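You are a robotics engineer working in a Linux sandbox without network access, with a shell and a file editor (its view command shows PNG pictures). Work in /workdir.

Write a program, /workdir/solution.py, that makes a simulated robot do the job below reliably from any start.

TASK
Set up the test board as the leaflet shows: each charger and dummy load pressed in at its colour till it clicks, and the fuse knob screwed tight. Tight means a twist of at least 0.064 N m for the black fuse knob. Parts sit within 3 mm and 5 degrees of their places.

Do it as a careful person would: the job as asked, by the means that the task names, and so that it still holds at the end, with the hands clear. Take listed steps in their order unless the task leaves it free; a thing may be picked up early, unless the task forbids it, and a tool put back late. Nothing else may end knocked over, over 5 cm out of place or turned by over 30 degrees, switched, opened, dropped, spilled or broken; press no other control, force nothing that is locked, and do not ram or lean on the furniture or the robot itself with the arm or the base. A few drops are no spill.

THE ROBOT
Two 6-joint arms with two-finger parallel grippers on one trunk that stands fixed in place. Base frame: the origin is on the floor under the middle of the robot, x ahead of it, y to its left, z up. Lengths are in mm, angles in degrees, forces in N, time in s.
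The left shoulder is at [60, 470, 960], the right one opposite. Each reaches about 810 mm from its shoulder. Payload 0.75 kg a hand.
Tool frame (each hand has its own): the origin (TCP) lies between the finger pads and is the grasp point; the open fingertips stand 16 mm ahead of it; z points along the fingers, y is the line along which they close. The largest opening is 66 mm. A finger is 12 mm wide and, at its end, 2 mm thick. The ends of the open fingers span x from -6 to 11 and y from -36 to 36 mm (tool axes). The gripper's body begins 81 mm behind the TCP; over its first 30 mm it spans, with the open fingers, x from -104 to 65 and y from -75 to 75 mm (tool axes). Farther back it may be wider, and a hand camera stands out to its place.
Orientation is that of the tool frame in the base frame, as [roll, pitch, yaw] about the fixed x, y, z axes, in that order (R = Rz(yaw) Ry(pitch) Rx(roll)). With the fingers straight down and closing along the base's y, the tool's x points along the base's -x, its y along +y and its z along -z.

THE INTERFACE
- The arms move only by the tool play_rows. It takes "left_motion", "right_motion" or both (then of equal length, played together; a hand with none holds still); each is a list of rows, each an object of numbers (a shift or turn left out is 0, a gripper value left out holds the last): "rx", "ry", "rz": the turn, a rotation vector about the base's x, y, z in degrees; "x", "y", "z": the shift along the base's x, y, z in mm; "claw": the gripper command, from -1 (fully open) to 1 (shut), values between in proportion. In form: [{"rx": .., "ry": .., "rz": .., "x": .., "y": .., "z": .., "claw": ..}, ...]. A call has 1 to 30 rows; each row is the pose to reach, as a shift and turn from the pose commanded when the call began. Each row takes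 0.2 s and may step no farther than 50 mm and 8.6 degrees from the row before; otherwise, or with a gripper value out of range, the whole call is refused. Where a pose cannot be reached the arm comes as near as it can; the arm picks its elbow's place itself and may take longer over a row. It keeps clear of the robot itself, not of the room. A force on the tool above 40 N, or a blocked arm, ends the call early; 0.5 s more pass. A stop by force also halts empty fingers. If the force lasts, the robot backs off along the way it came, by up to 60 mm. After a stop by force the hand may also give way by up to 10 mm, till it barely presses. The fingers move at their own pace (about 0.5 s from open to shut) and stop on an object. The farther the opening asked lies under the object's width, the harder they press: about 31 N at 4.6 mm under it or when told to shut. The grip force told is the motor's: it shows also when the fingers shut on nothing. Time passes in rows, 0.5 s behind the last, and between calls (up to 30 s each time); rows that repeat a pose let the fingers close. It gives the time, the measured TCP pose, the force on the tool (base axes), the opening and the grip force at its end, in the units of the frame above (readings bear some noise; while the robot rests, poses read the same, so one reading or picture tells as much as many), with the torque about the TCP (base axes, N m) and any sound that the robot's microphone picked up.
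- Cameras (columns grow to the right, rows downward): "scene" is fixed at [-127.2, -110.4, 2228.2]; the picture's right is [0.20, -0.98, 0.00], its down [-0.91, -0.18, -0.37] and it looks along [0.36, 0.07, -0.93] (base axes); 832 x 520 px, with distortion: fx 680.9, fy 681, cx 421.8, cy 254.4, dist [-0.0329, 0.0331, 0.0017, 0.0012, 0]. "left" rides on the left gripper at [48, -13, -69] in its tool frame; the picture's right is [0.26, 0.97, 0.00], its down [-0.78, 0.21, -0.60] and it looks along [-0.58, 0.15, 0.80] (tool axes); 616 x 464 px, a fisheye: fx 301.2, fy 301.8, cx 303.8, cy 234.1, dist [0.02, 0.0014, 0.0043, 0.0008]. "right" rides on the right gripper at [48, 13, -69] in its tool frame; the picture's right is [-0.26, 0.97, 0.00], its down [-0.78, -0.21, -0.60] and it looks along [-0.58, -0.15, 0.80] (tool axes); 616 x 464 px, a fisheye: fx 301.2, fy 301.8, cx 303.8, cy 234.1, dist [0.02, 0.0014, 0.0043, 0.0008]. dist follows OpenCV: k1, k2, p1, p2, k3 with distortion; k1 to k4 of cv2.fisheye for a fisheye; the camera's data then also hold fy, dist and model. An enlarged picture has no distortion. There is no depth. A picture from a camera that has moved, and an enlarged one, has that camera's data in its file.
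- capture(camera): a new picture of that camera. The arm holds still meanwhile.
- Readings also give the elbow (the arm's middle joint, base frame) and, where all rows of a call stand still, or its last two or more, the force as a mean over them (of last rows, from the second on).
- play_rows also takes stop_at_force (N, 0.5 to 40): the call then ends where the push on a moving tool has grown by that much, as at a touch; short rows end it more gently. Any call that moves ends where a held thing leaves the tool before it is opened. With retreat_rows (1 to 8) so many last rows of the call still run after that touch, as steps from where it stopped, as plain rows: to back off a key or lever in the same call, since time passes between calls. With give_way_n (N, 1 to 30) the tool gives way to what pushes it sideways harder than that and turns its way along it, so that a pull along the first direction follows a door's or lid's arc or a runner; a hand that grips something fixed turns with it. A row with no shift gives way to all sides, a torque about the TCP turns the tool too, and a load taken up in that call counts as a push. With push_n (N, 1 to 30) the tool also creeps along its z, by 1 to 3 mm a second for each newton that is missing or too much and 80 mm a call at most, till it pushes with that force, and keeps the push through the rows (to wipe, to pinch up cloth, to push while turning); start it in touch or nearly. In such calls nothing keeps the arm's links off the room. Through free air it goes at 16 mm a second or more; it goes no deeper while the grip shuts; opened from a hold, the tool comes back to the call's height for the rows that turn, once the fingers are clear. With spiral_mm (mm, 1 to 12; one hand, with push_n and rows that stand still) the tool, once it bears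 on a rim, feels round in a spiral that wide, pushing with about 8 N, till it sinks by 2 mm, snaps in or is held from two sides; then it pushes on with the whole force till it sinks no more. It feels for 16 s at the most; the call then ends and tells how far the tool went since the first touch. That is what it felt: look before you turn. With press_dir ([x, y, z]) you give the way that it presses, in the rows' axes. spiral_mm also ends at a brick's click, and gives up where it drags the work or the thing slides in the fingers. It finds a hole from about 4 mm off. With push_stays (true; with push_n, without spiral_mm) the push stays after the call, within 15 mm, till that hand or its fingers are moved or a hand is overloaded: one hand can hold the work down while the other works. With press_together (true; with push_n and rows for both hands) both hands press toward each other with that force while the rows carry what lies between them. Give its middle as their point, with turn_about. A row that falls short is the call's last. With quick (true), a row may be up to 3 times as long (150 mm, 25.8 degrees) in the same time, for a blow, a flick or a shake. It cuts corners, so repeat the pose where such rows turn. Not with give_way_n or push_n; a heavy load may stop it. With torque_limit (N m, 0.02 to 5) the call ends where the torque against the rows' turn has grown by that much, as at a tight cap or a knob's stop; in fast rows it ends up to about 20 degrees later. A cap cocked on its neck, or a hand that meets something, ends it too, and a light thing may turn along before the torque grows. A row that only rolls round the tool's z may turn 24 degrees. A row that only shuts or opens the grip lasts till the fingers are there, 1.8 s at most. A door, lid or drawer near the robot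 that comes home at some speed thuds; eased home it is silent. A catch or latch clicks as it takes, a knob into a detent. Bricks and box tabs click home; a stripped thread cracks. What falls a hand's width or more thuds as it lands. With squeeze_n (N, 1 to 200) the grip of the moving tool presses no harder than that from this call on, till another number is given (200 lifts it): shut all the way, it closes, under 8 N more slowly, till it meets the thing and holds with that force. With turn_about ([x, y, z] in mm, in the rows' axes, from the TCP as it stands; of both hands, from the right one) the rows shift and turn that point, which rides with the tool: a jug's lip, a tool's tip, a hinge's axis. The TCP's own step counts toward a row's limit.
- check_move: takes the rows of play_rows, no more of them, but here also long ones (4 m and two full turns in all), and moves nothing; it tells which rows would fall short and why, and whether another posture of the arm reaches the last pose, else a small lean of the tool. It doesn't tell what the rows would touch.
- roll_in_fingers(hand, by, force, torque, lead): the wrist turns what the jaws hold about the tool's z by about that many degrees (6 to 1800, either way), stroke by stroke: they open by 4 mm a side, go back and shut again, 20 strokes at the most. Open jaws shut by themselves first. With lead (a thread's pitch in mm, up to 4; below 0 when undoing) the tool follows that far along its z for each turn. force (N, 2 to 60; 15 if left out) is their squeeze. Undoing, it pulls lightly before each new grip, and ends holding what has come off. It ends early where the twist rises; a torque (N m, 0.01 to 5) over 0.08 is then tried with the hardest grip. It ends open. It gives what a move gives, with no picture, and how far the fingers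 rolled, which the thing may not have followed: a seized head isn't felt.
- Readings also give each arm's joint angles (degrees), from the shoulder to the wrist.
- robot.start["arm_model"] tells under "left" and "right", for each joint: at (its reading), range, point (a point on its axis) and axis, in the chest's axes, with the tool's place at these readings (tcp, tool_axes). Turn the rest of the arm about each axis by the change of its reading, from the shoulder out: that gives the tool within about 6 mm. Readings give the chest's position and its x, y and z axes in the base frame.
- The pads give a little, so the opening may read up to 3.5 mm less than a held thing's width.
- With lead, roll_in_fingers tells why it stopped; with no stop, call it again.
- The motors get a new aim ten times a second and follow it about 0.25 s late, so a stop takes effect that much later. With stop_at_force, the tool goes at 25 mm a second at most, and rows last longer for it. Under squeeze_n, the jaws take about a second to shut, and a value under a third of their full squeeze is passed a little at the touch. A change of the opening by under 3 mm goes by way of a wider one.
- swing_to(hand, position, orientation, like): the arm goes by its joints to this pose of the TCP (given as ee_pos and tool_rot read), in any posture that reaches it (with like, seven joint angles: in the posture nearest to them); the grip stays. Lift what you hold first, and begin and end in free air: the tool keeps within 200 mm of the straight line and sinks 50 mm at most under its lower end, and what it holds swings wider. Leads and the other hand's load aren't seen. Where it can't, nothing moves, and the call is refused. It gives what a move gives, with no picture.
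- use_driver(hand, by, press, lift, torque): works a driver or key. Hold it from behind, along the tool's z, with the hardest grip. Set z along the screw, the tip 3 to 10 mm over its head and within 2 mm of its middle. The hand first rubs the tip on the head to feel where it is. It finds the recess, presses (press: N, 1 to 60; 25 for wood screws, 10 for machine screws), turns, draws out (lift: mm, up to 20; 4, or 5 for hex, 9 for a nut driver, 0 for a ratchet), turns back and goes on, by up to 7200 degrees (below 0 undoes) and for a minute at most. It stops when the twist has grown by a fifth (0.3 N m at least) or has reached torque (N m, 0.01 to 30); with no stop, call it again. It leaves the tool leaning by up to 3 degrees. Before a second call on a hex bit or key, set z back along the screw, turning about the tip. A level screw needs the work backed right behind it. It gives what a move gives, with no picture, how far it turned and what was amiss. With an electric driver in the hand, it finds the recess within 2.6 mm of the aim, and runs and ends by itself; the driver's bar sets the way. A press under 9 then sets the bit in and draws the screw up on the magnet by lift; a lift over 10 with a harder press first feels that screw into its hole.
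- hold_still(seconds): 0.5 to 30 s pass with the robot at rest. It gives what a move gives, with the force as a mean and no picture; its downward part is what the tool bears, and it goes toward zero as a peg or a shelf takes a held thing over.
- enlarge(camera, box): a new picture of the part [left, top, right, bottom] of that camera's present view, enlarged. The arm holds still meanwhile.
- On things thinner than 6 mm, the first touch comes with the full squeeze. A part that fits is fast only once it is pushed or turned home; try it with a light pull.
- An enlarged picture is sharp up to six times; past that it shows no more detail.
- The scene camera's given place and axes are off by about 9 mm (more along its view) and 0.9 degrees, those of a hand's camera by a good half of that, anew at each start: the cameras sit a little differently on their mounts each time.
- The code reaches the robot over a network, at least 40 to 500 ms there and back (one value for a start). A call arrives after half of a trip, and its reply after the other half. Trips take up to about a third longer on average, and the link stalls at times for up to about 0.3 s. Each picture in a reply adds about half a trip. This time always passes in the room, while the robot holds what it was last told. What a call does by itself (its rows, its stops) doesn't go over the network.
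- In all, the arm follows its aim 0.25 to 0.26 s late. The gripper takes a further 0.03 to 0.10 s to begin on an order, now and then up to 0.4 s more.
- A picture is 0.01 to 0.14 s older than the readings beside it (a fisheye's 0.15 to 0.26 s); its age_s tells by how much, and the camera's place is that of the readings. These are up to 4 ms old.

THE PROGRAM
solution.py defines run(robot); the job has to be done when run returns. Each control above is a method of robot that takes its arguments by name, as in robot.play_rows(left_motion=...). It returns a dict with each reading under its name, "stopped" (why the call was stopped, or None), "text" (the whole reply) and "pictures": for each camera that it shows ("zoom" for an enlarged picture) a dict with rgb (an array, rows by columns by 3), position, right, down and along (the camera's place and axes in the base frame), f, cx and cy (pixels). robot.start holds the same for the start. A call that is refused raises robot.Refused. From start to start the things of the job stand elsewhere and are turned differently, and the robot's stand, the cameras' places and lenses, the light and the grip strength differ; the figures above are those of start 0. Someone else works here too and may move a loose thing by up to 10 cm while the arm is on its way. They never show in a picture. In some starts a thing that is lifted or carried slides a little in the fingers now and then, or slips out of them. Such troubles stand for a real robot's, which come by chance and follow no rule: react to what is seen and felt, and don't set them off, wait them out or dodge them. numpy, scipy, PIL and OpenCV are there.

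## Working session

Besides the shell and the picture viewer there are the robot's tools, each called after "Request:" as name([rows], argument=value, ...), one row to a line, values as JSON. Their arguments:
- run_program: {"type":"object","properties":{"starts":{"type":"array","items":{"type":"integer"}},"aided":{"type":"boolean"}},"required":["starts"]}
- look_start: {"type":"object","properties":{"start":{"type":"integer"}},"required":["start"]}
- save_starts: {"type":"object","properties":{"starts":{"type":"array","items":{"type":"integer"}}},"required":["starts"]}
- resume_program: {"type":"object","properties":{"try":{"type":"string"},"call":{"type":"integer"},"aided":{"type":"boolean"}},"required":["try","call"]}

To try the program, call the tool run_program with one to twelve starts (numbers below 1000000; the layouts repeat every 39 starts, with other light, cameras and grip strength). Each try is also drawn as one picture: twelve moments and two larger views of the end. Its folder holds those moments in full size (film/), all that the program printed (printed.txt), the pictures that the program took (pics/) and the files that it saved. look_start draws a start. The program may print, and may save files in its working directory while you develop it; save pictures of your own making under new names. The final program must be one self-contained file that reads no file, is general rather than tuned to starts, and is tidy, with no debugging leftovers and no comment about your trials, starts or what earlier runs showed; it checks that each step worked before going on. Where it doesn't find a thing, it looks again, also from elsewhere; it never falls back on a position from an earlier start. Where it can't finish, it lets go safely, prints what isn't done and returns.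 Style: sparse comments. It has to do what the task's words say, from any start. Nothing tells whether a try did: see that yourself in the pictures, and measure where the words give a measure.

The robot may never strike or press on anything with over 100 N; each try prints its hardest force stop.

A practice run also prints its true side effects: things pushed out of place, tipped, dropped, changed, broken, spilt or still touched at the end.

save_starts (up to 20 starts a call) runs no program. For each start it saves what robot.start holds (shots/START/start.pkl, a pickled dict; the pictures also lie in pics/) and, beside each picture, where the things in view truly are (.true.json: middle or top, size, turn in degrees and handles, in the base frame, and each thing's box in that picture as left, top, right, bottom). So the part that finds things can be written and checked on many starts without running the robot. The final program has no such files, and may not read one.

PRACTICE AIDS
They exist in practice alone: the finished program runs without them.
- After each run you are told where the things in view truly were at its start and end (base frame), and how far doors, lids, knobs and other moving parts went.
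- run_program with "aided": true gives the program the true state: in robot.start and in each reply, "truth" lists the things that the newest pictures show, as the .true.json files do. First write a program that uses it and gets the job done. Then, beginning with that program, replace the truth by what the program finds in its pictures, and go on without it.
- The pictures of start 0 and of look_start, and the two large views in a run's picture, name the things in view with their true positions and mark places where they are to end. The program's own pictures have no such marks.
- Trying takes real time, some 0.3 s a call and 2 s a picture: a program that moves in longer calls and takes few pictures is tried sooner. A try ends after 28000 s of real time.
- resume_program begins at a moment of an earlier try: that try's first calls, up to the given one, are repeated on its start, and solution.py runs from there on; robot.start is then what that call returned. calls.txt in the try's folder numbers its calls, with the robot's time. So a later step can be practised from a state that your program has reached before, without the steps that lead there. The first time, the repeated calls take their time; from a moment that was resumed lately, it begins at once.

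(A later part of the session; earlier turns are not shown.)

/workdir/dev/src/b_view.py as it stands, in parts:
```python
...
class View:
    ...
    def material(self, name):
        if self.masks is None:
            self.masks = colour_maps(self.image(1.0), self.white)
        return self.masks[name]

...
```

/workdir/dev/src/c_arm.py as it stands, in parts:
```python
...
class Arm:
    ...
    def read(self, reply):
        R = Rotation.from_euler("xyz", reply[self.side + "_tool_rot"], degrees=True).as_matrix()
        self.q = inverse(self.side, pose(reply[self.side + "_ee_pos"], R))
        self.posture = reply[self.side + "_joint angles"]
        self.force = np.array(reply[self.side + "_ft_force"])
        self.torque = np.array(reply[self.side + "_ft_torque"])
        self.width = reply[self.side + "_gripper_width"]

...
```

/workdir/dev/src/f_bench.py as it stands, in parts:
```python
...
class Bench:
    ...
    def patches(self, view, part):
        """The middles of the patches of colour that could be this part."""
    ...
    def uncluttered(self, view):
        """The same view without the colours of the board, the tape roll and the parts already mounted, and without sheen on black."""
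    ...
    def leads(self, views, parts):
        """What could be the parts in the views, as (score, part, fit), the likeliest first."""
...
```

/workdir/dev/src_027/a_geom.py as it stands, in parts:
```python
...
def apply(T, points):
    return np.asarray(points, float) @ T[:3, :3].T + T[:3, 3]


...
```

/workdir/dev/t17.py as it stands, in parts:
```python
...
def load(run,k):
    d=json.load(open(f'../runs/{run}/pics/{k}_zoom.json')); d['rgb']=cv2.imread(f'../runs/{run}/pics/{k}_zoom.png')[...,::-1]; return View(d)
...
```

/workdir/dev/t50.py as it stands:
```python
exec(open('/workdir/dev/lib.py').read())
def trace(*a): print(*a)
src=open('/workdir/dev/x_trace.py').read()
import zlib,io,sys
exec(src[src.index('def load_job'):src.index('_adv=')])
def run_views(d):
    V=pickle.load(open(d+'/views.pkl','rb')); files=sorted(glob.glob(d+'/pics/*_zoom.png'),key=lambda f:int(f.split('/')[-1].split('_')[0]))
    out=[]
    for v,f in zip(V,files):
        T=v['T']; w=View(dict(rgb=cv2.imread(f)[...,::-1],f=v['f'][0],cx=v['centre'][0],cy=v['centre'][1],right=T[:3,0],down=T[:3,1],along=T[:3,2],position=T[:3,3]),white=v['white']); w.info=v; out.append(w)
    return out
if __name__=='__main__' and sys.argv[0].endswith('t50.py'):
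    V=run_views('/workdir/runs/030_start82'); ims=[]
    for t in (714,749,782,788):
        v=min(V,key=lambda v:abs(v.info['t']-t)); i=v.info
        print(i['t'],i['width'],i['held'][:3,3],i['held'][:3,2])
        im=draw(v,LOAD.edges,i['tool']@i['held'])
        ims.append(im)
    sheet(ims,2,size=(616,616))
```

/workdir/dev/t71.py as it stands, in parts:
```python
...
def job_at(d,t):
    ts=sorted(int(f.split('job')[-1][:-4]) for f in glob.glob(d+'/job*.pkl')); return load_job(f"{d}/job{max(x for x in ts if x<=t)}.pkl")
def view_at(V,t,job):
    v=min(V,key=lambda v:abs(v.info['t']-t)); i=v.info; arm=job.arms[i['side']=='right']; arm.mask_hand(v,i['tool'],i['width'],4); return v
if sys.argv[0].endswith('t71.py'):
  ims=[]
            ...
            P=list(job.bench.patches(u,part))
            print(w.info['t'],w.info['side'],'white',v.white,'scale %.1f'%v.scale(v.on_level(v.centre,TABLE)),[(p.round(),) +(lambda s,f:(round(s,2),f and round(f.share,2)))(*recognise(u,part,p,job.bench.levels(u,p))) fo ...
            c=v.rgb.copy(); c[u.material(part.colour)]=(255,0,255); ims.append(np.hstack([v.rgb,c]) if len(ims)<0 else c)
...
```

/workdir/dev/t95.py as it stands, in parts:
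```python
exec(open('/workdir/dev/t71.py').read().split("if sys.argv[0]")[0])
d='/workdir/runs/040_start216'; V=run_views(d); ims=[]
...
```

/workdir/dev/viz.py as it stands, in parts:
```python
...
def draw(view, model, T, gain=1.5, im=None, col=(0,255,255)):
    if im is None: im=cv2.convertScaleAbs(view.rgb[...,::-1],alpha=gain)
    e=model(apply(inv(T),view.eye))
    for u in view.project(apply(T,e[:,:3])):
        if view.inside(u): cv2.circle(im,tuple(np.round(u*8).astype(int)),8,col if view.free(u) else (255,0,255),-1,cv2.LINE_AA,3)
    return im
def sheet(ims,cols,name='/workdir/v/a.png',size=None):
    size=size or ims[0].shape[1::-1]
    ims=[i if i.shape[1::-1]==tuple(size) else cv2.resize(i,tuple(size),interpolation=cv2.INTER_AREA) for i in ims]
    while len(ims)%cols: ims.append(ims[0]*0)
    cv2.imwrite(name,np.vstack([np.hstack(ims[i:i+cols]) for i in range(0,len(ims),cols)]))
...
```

```bash
cd /workdir; cat dev/picsheet.py; python3 - <<'E'
import pickle
for s,a,b in ((217,303,520),(217,1066,1240),(218,277,450),(218,2084,2135),(219,708,950),(222,733,805),(222,1126,1180),(223,475,570),(225,406,460)):
    V=pickle.load(open(f'/workdir/runs/045_start{s}/views.pkl','rb')); print(s,[v['t'] for v in V if a<=v['t']<=b])
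E
awk '$1>=1655 && $1<1832' runs/045_start219/trace.txt | cut -c1-140;  awk '$1>=405 && $1<436' runs/045_start223/trace.txt | cut -c1-140
```

```text
# picsheet.py RUN t1 t2 ... : the zoom pictures taken nearest to these robot times
import sys,cv2,numpy as np,glob
d=sys.argv[1]; ims=[]
times=[float(l.split()[1]) for l in open(d+'/calls.txt') if 'enlarge' in l]
files=sorted(glob.glob(d+'/pics/*_zoom.png'),key=lambda f:int(f.split('/')[-1].split('_')[0]))
for n in sys.argv[2:]:
    k=int(np.argmin(np.abs(np.array(times)-float(n))))
    im=cv2.imread(files[k]); s=410/max(im.shape); im=cv2.resize(im,None,fx=s,fy=s,interpolation=cv2.INTER_AREA)
    out=np.zeros((410,410,3),np.uint8); out[:im.shape[0],:im.shape[1]]=im; cv2.putText(out,n,(5,20),0,0.7,(255,0,255),2); ims.append(out)
while len(ims)%3 and len(ims)>3: ims.append(0*ims[0])
cv2.imwrite('/workdir/v/a.png',np.vstack([np.hstack(ims[i:i+3]) for i in range(0,len(ims),3)]))
217 [303, 314, 331, 341, 363, 374, 383, 393, 397, 408, 417, 425, 432, 439, 445, 460, 467, 471, 485, 491, 501, 504, 508, 511]
217 [1086, 1094, 1104, 1114, 1124, 1134, 1144, 1152, 1157, 1173, 1184, 1190, 1195, 1216, 1222, 1226, 1230]
218 [277, 293, 312, 315, 326, 331, 351, 361, 366, 370, 388, 398, 404, 410, 421, 430, 435, 442, 446]
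218 [2084, 2099, 2107, 2117, 2128]
219 [708, 716, 722, 727, 731, 734, 737, 744, 749, 753, 756, 766, 776, 784, 792, 800, 804, 808, 811, 814, 824, 828, 832, 836, 844, 857, 860, 865, 874, 886, 890, 895, 898, 908, 912, 921, 928, 932, 935, 937, 940, 945, 949]
222 [733, 746, 750, 757, 762, 767, 774, 778, 781, 785, 793, 797, 801, 805]
222 [1126, 1145, 1148, 1158, 1161, 1171, 1176]
223 [475, 486, 492, 499, 513, 524, 539, 552, 558, 567]
225 [406, 420, 429, 437, 446, 453, 458]
1657 gripped black knob right 0.99 24.10 (26 26) [ 15.66 47.13 66.93 2.25 67.25 112.25]
1657 plan 0 11.05 False
1659 DROP black knob lift [ 574.08 -313.69 832.01]
1662 TROUBLE the arm was stopped: test drop
1668 --- advance wall 2704 cpu 364
1677 refined black knob True (0.52 0.60)
1687 gripped black knob right 0.52 24.30 (26 26) [ 15.85 34.21 91.95 2.08 55.43 -69.27]
1687 plan 0 11.20 False
1693 held black knob 0.78 74 [-0.23 0.22 0.65] [-0.97 -0.07 -0. ]
1693 seat 1.00 94 [-0.05 0.17 -0.36] [ 0.16 0.06 -0. ]
1701 hover 0.72 [0.41 1.83 4.41] [50.85 25.94 97.06 1.35 58.35 -3.06]
1702 in [ 0.19 -0.74 -3.98]
1704 down 8 [ 0.19 -1.05 -9.47]
1705 hover 0.89 [-0.01 0.8 -8.47] [50.89 27.46 97.37 1.35 57.02 -2.95]
1706 in [ -0.35 -2.19 -14.66]
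1707 down 15.00 [ -0.37 -2.4 -15.06]
1709 pressed 4 False
1709 home False [ -0.52 -3.97 -18.65]
1716 knob 0.46 44 [-0.18 -0.65 -2. ] 84 right
1727 stroke 84 24.90 0.12 0.66 [-1. -0.06 0.34]
1732 stroke 168 25.10 0.09 0.23 [-0.38 -0.84 0.96]
1737 stroke 252 25.10 0.10 0.44 [-0.87 -0.77 1.33]
1741 stroke 336 24.90 0.12 0.60 [0.78 1.17 1.48]
1746 stroke 420 24.90 0.14 0.26 [-0.68 -0.27 1.44]
1751 stroke 504 24.90 0.11 0.38 [0.31 0.45 1.76]
1756 stroke 588 24.90 0.06 0.28 [0.21 0.35 1.86]
1761 stroke 672 24.90 0.12 0.28 [0.31 0.44 1.96]
1765 stroke 702 24.90 0.10 0.53 [0.41 0.34 1.95]
1769 stroke 732 24.90 0.14 0.29 [0.91 0.55 2.17]
1773 stroke 762 24.90 0.10 0.25 [0.8 0.74 2.26]
1777 stroke 792 24.90 0.05 0.16 [0.91 0.07 2.28]
1781 stroke 822 24.90 0.13 0.50 [1. 0.66 2.48]
1785 stroke 852 25.00 0.10 0.32 [0.72 0.05 2.47]
1789 stroke 882 24.70 0.16 0.29 [1.31 0.17 2.58]
1793 stroke 912 24.70 0.15 0.66 [0.31 0.73 2.65]
1797 stroke 942 24.70 0.09 0.28 [0.91 0.55 2.66]
1800 stroke 972 24.70 0.14 0.27 [1.79 1.07 2.69]
1804 stroke 1002 24.60 0.13 0.22 [0.71 0.06 2.17]
1809 stroke 1032 23.90 0.09 0.54 [0.7 0.75 2.16]
1812 stroke 1062 23.70 0.13 0.35 [0.7 0.65 2.16]
1816 stroke 1092 23.20 0.12 0.35 [0.61 0.55 2.17]
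1820 TROUBLE the knob did not get tight
1826 knob 0.36 35 [0.72 1.1 3.43] 84 right
1830 TROUBLE the knob was not seen in its holder
408 held white charger 0.87 141 [-1.64 1.03 0.12] [-0.19 -0.32 -0.27]
416 --- advance wall 647 cpu 83
423 refined white charger True (0.50 0.16)
431 gripped white charger left 0.74 35.30 (36 36) [ 6.69 31.67 119.72 -48.44 58.97 -33.85]
431 plan 48 8.04 False
433 STOP stopped in row 8 (left hand): the held thing left the tool; the commanded pose is now the measured one
433 SHORT []
433 TROUBLE the arm was stopped: stopped in row 8 (left hand): the held thing left the tool; the commanded pose is now the measured one
```

```bash
cd /workdir; cat > dev/ps2.py <<'E'
# ps2.py COLS SIZE run:t ... 
import sys,cv2,numpy as np,glob,pickle
cols,S=int(sys.argv[1]),int(sys.argv[2]); ims=[]
for a in sys.argv[3:]:
    r,ts=a.split(':'); d=glob.glob(f'/workdir/runs/{r}')[0]
    times=[float(l.split()[1]) for l in open(d+'/calls.txt') if 'enlarge' in l]
    files=sorted(glob.glob(d+'/pics/*_zoom.png'),key=lambda f:int(f.split('/')[-1].split('_')[0]))
    for n in ts.split(','):
        k=int(np.argmin(np.abs(np.array(times)-float(n))))
        im=cv2.imread(files[k]); s=S/max(im.shape); im=cv2.resize(cv2.convertScaleAbs(im,alpha=1.3),None,fx=s,fy=s,interpolation=cv2.INTER_AREA)
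        out=np.zeros((S,S,3),np.uint8); out[:im.shape[0],:im.shape[1]]=im; cv2.putText(out,d[-3:]+':'+n,(5,20),0,0.7,(255,0,255),2); ims.append(out)
while len(ims)%cols: ims.append(0*ims[0])
cv2.imwrite('/workdir/v/a.png',np.vstack([np.hstack(ims[i:i+cols]) for i in range(0,len(ims),cols)]))
E
python3 dev/ps2.py 4 390 045*217:314,331,1086,1094 045*219:716,1677,1693,1716 045*222:746,1145 045*218:293,2099
```

```text
(no output)
```

View /workdir/v/a.png

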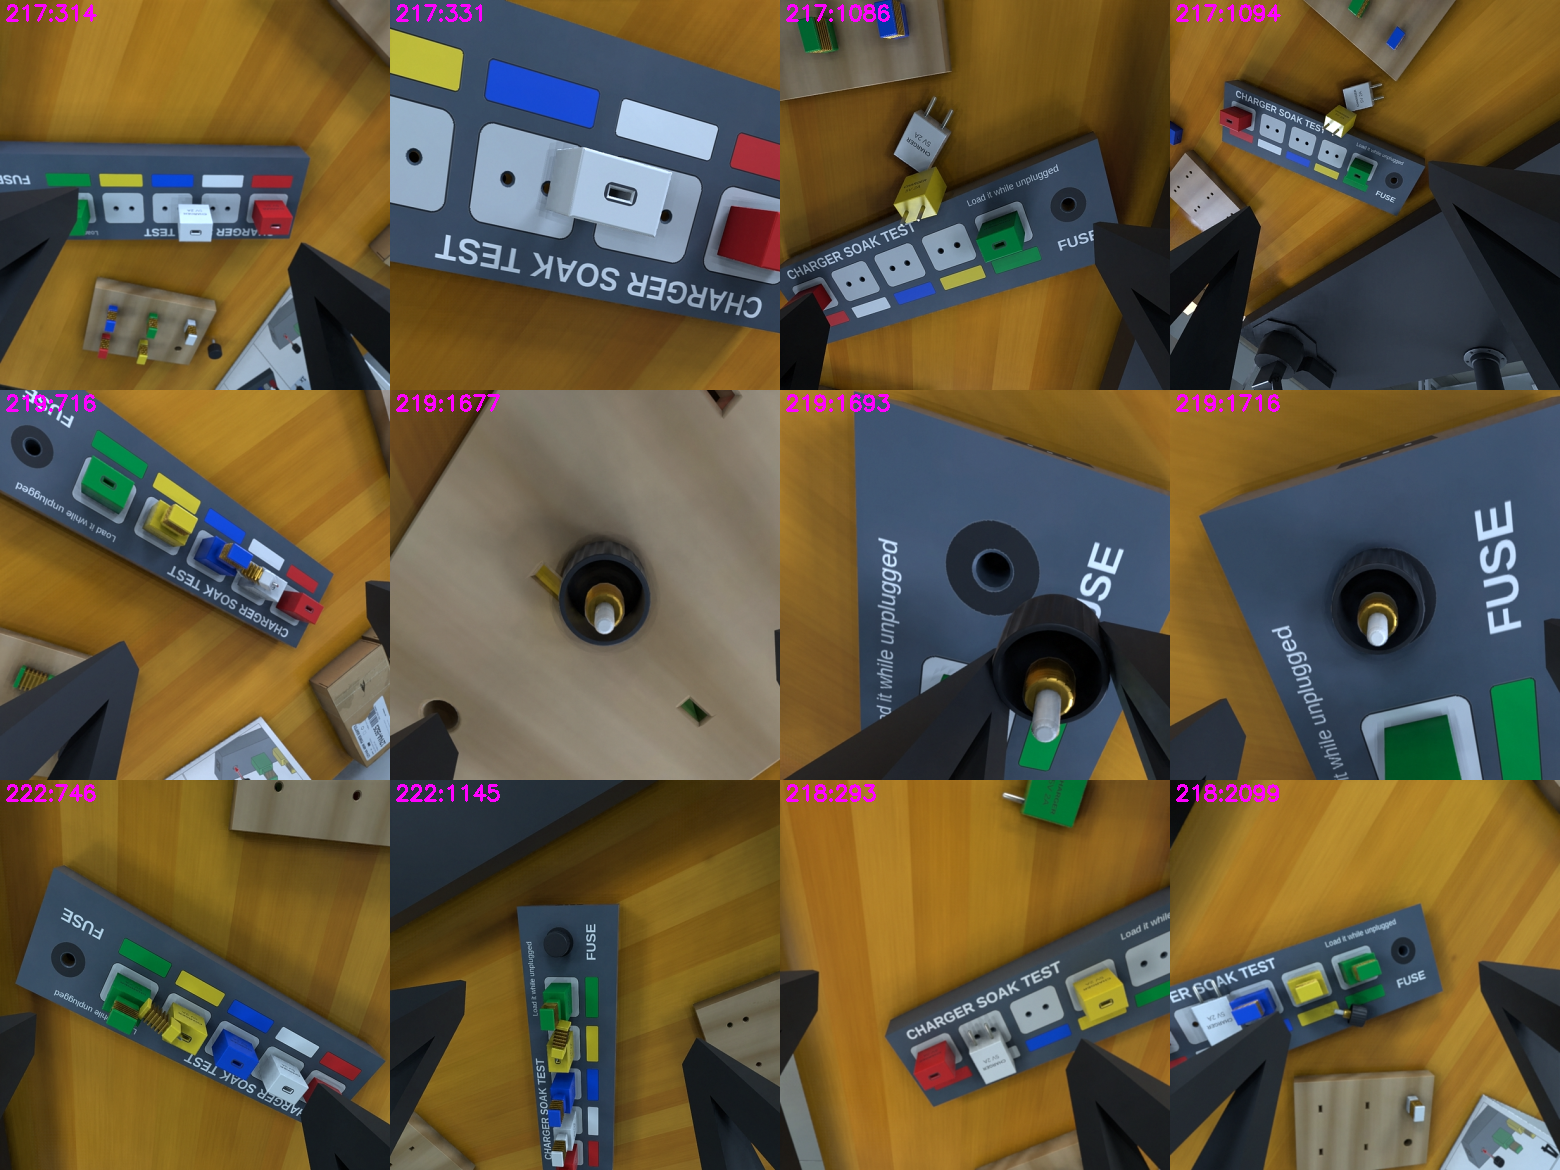

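```bash
cd /workdir/dev; cat > t96.py <<'E'
exec(open('/workdir/dev/t71.py').read().split("if sys.argv[0]")[0])
CASES=[(217,1,(314,331,341,363)),(217,1,(1086,1094)),(217,3,(1086,1094,1104,1114)),(218,1,(293,312,315,326)),(218,10,(2099,2107,2117,2128)),(219,6,(716,722,727,731)),(219,10,(1665,1668,1677)),(222,8,(746,750,757,762)),(222,10,(1145,1148,1158)),(223,1,(486,492,499,513)),(225,1,(420,429,437,446))]
_V={}
def case(s,k,t):
    d=f'/workdir/runs/045_start{s}'
    if s not in _V: _V[s]=run_views(d)
    job=job_at(d,t); part=job.bench.parts[k]; part.astray=True; part.held=False
    for a in job.arms: a.part=None
    return job,part,view_at(_V[s],t,job)
def name_of(T): return 'up' if T[2,2]>.97 else 'down' if T[2,2]<-.97 else 'lie' if abs(T[2,2])<.15 else 'lean'
if sys.argv[0].endswith('t96.py'):
  ims=[]
  for s,k,ts in CASES:
    if len(sys.argv)>1 and f'{s}.{k}' not in sys.argv[1:]: continue
    for t in ts:
        job,part,v=case(s,k,t); t0=time.time(); L=job.bench.leads([v],[part]); u=job.bench.uncluttered(v)
        print(s,part.name,v.info['t'],'scale %.1f'%v.bench_scale,'patches',len(list(job.bench.patches(u,part))),'%.1fs'%(time.time()-t0),[(round(sc,2),round(f.share,2),name_of(f.T),f.sunk,apply(f.T,part.kind.middle).round().astype(int).tolist()) for sc,_,f in L[:4]])
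        c=cv2.convertScaleAbs(v.rgb[...,::-1],alpha=1.3); m=u.material(part.colour)&(v.hidden==0); c[m]=c[m]//2+np.uint8((127,0,127))
        for sc,_,f in L[:2]: draw(v,part.kind.edges,f.T,im=c)
        cv2.putText(c,f'{s}:{t}',(5,30),0,1,(0,255,0),2); ims.append(c)
  if len(sys.argv)>1: sheet(ims,4,size=(390,390))
E
python3 t96.py 217.1 217.3 218.1 2>&1 | cut -c1-330
```

```text
217 white charger 314 scale 1.2 patches 3 0.9s [(np.float64(1.01), 0.49, 'up', np.True_, [462, -6, 817])]
217 white charger 331 scale 2.9 patches 0 0.1s []
217 white charger 341 scale 0.7 patches 5 2.2s [(np.float64(0.92), 0.53, 'up', np.True_, [471, -9, 817]), (np.float64(0.79), 0.54, 'up', np.True_, [423, -25, 817]), (np.float64(0.76), 0.44, 'up', np.True_, [558, -189, 797]), (np.float64(0.62), 0.46, 'lie', np.False_, [735, -233, 762])]
217 white charger 363 scale 3.0 patches 1 1.9s [(np.float64(1.25), 0.91, 'up', np.False_, [450, 3, 835])]
217 white charger 1086 scale 1.5 patches 2 1.2s [(np.float64(1.65), 0.83, 'lie', np.False_, [414, -127, 761])]
217 white charger 1094 scale 0.7 patches 5 2.7s [(np.float64(1.82), 0.94, 'lie', np.False_, [414, -129, 762]), (np.float64(0.9), 0.6, 'lie', np.False_, [-433, 26, 762])]
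217 yellow charger 1086 scale 1.5 patches 1 0.5s [(np.float64(1.05), 0.46, 'down', np.False_, [410, -86, 772])]
217 yellow charger 1094 scale 0.7 patches 1 0.6s [(np.float64(1.25), 0.62, 'lie', np.False_, [408, -87, 768])]
217 yellow charger 1104 scale 3.4 patches 1 1.9s [(np.float64(0.97), 0.42, 'lie', np.False_, [408, -81, 762])]
217 yellow charger 1114 scale 0.9 patches 1 0.9s [(np.float64(0.95), 0.76, 'lie', np.False_, [414, -101, 767])]
218 white charger 293 scale 1.4 patches 6 3.4s [(np.float64(0.96), 0.52, 'up', np.True_, [450, -26, 817]), (np.float64(0.83), 0.37, 'lie', np.False_, [372, -8, 768]), (np.float64(0.77), 0.31, 'lie', np.False_, [446, 38, 768]), (np.float64(0.75), 0.32, 'lie', np.False_, [490, 62, 768])]
218 white charger 312 scale 3.1 patches 0 0.2s []
218 white charger 315 scale 4.0 patches 0 0.2s []
218 white charger 326 scale 3.5 patches 1 1.0s []
```

View /workdir/v/a.png

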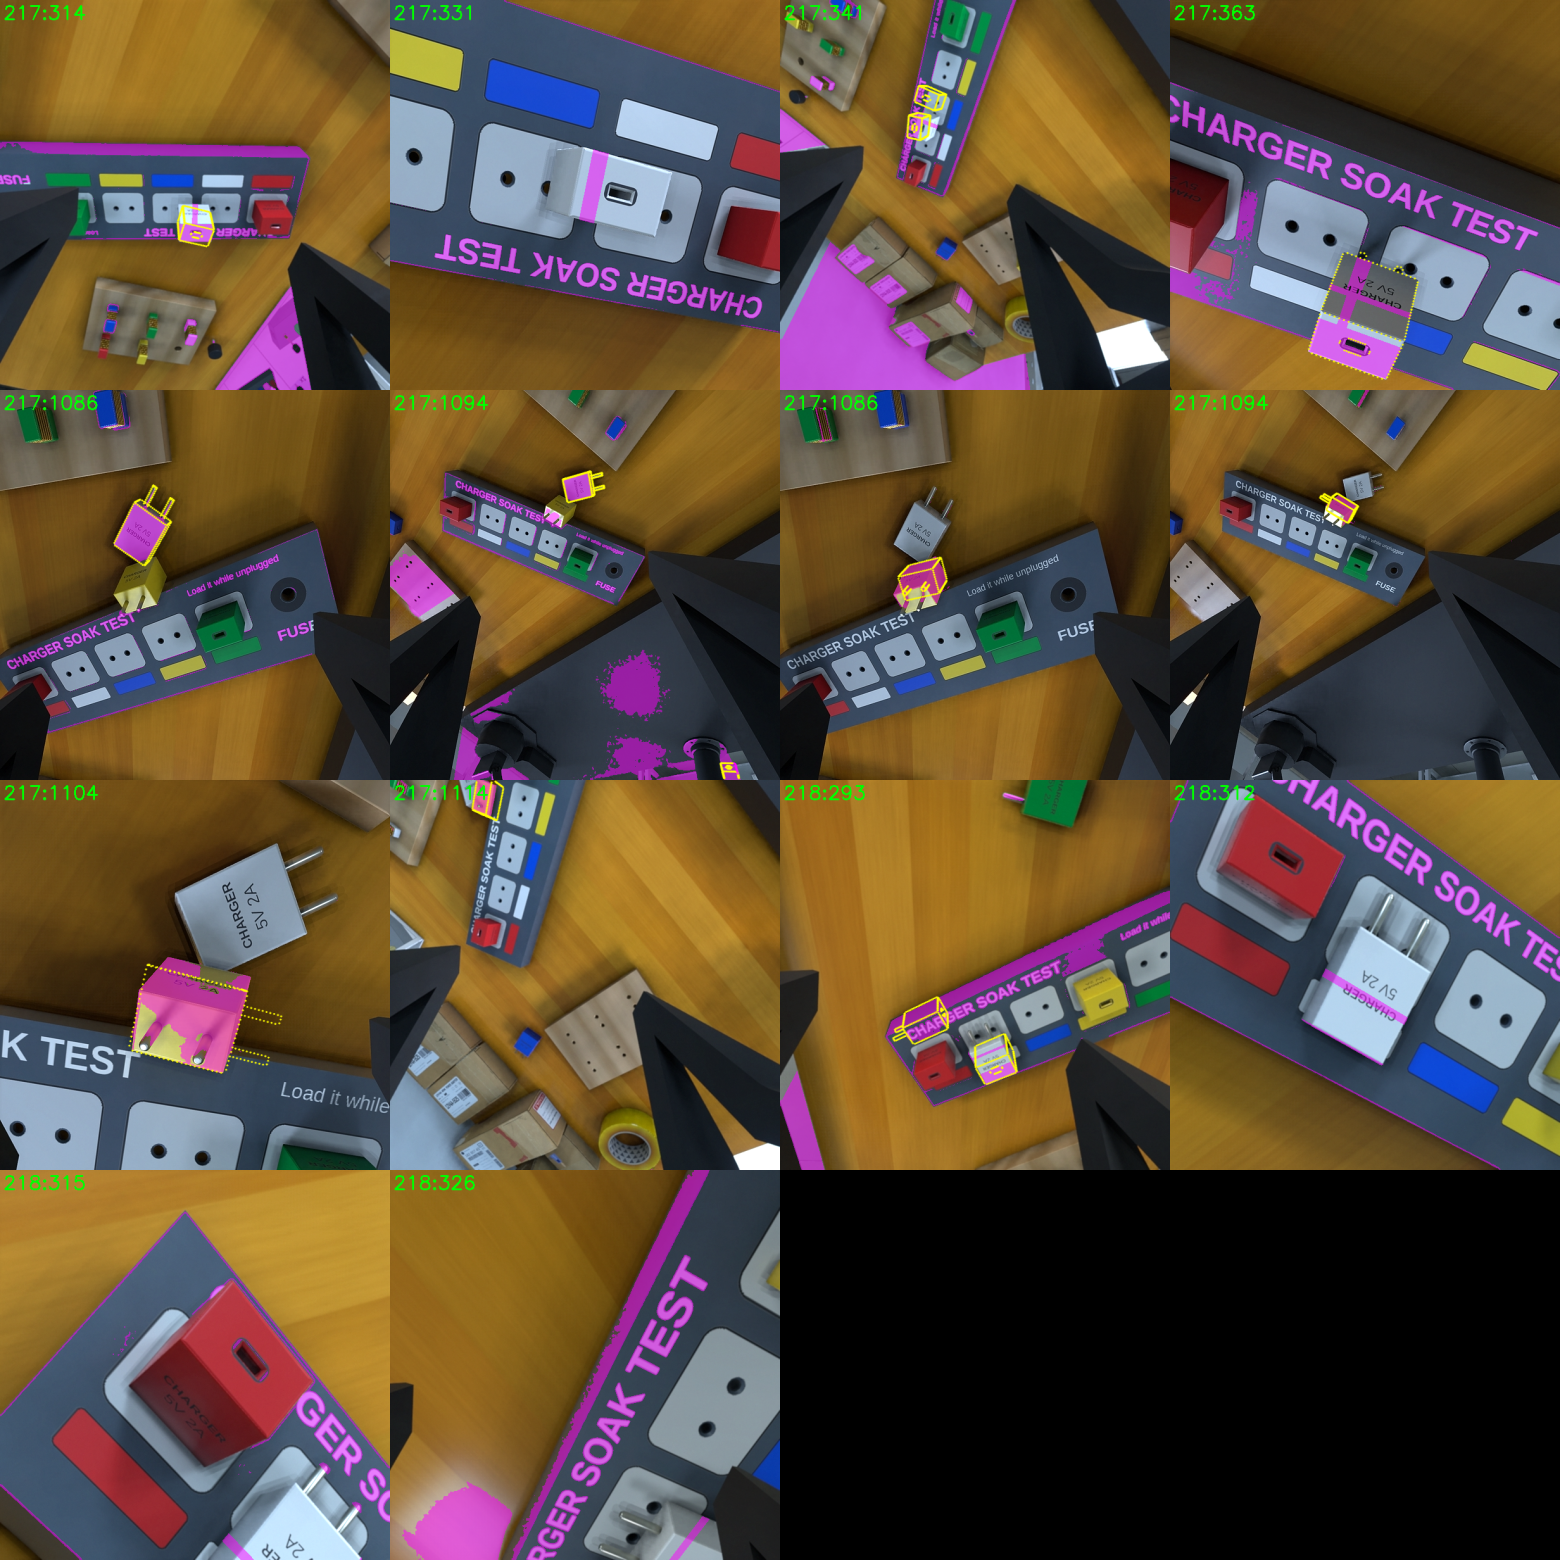

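```bash
cd /workdir/dev; sed -i 's/(round(sc,2),round(f.share,2),name_of(f.T),f.sunk,/(float(round(sc,2)),round(f.share,2),name_of(f.T),int(f.sunk),/' t96.py; python3 t96.py 218.10 219.6 219.10 222.8 2>&1 | cut -c1-250
```

```text
218 black knob 2099 scale 1.2 patches 1 0.4s []
218 black knob 2107 scale 0.8 patches 3 0.5s [(1.14, 0.59, 'lie', 0, [475, -142, 763])]
218 black knob 2117 scale 3.5 patches 1 1.3s [(1.04, 0.52, 'up', 0, [465, -148, 778])]
218 black knob 2128 scale 0.8 patches 3 0.8s [(0.99, 0.78, 'lie', 0, [671, 673, 763]), (0.78, 0.84, 'lie', 0, [191, 102, 763]), (0.67, 0.48, 'lie', 0, [475, -154, 763])]
219 white load 716 scale 1.3 patches 7 4.2s [(1.12, 0.63, 'lie', 0, [594, -32, 760]), (1.05, 0.74, 'up', 1, [363, -163, 814]), (1.02, 0.6, 'up', 1, [490, -97, 814]), (0.93, 0.52, 'lie', 0, [550, -41, 762])]
219 white load 722 scale 4.6 patches 0 0.2s []
219 white load 727 scale 3.3 patches 0 0.2s []
219 white load 731 scale 2.9 patches 1 0.6s []
219 black knob 1670 scale 1.6 patches 3 1.0s [(1.53, 0.82, 'up', 1, [500, -344, 785]), (0.99, 0.45, 'lie', 0, [739, -420, 763]), (0.98, 0.41, 'lie', 0, [739, -373, 763])]
219 black knob 1670 scale 1.6 patches 3 0.9s [(1.53, 0.82, 'up', 1, [500, -344, 785]), (0.99, 0.45, 'lie', 0, [739, -420, 763]), (0.98, 0.41, 'lie', 0, [739, -373, 763])]
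219 black knob 1677 scale 4.3 patches 1 1.0s [(1.89, 0.93, 'up', 1, [499, -344, 785])]
222 yellow load 746 scale 1.5 patches 1 0.6s [(0.91, 0.54, 'up', 1, [351, 109, 814])]
222 yellow load 750 scale 3.6 patches 0 0.3s []
222 yellow load 757 scale 0.9 patches 1 0.6s [(1.25, 0.78, 'up', 1, [357, 111, 814])]
222 yellow load 762 scale 3.3 patches 0 0.1s []
```

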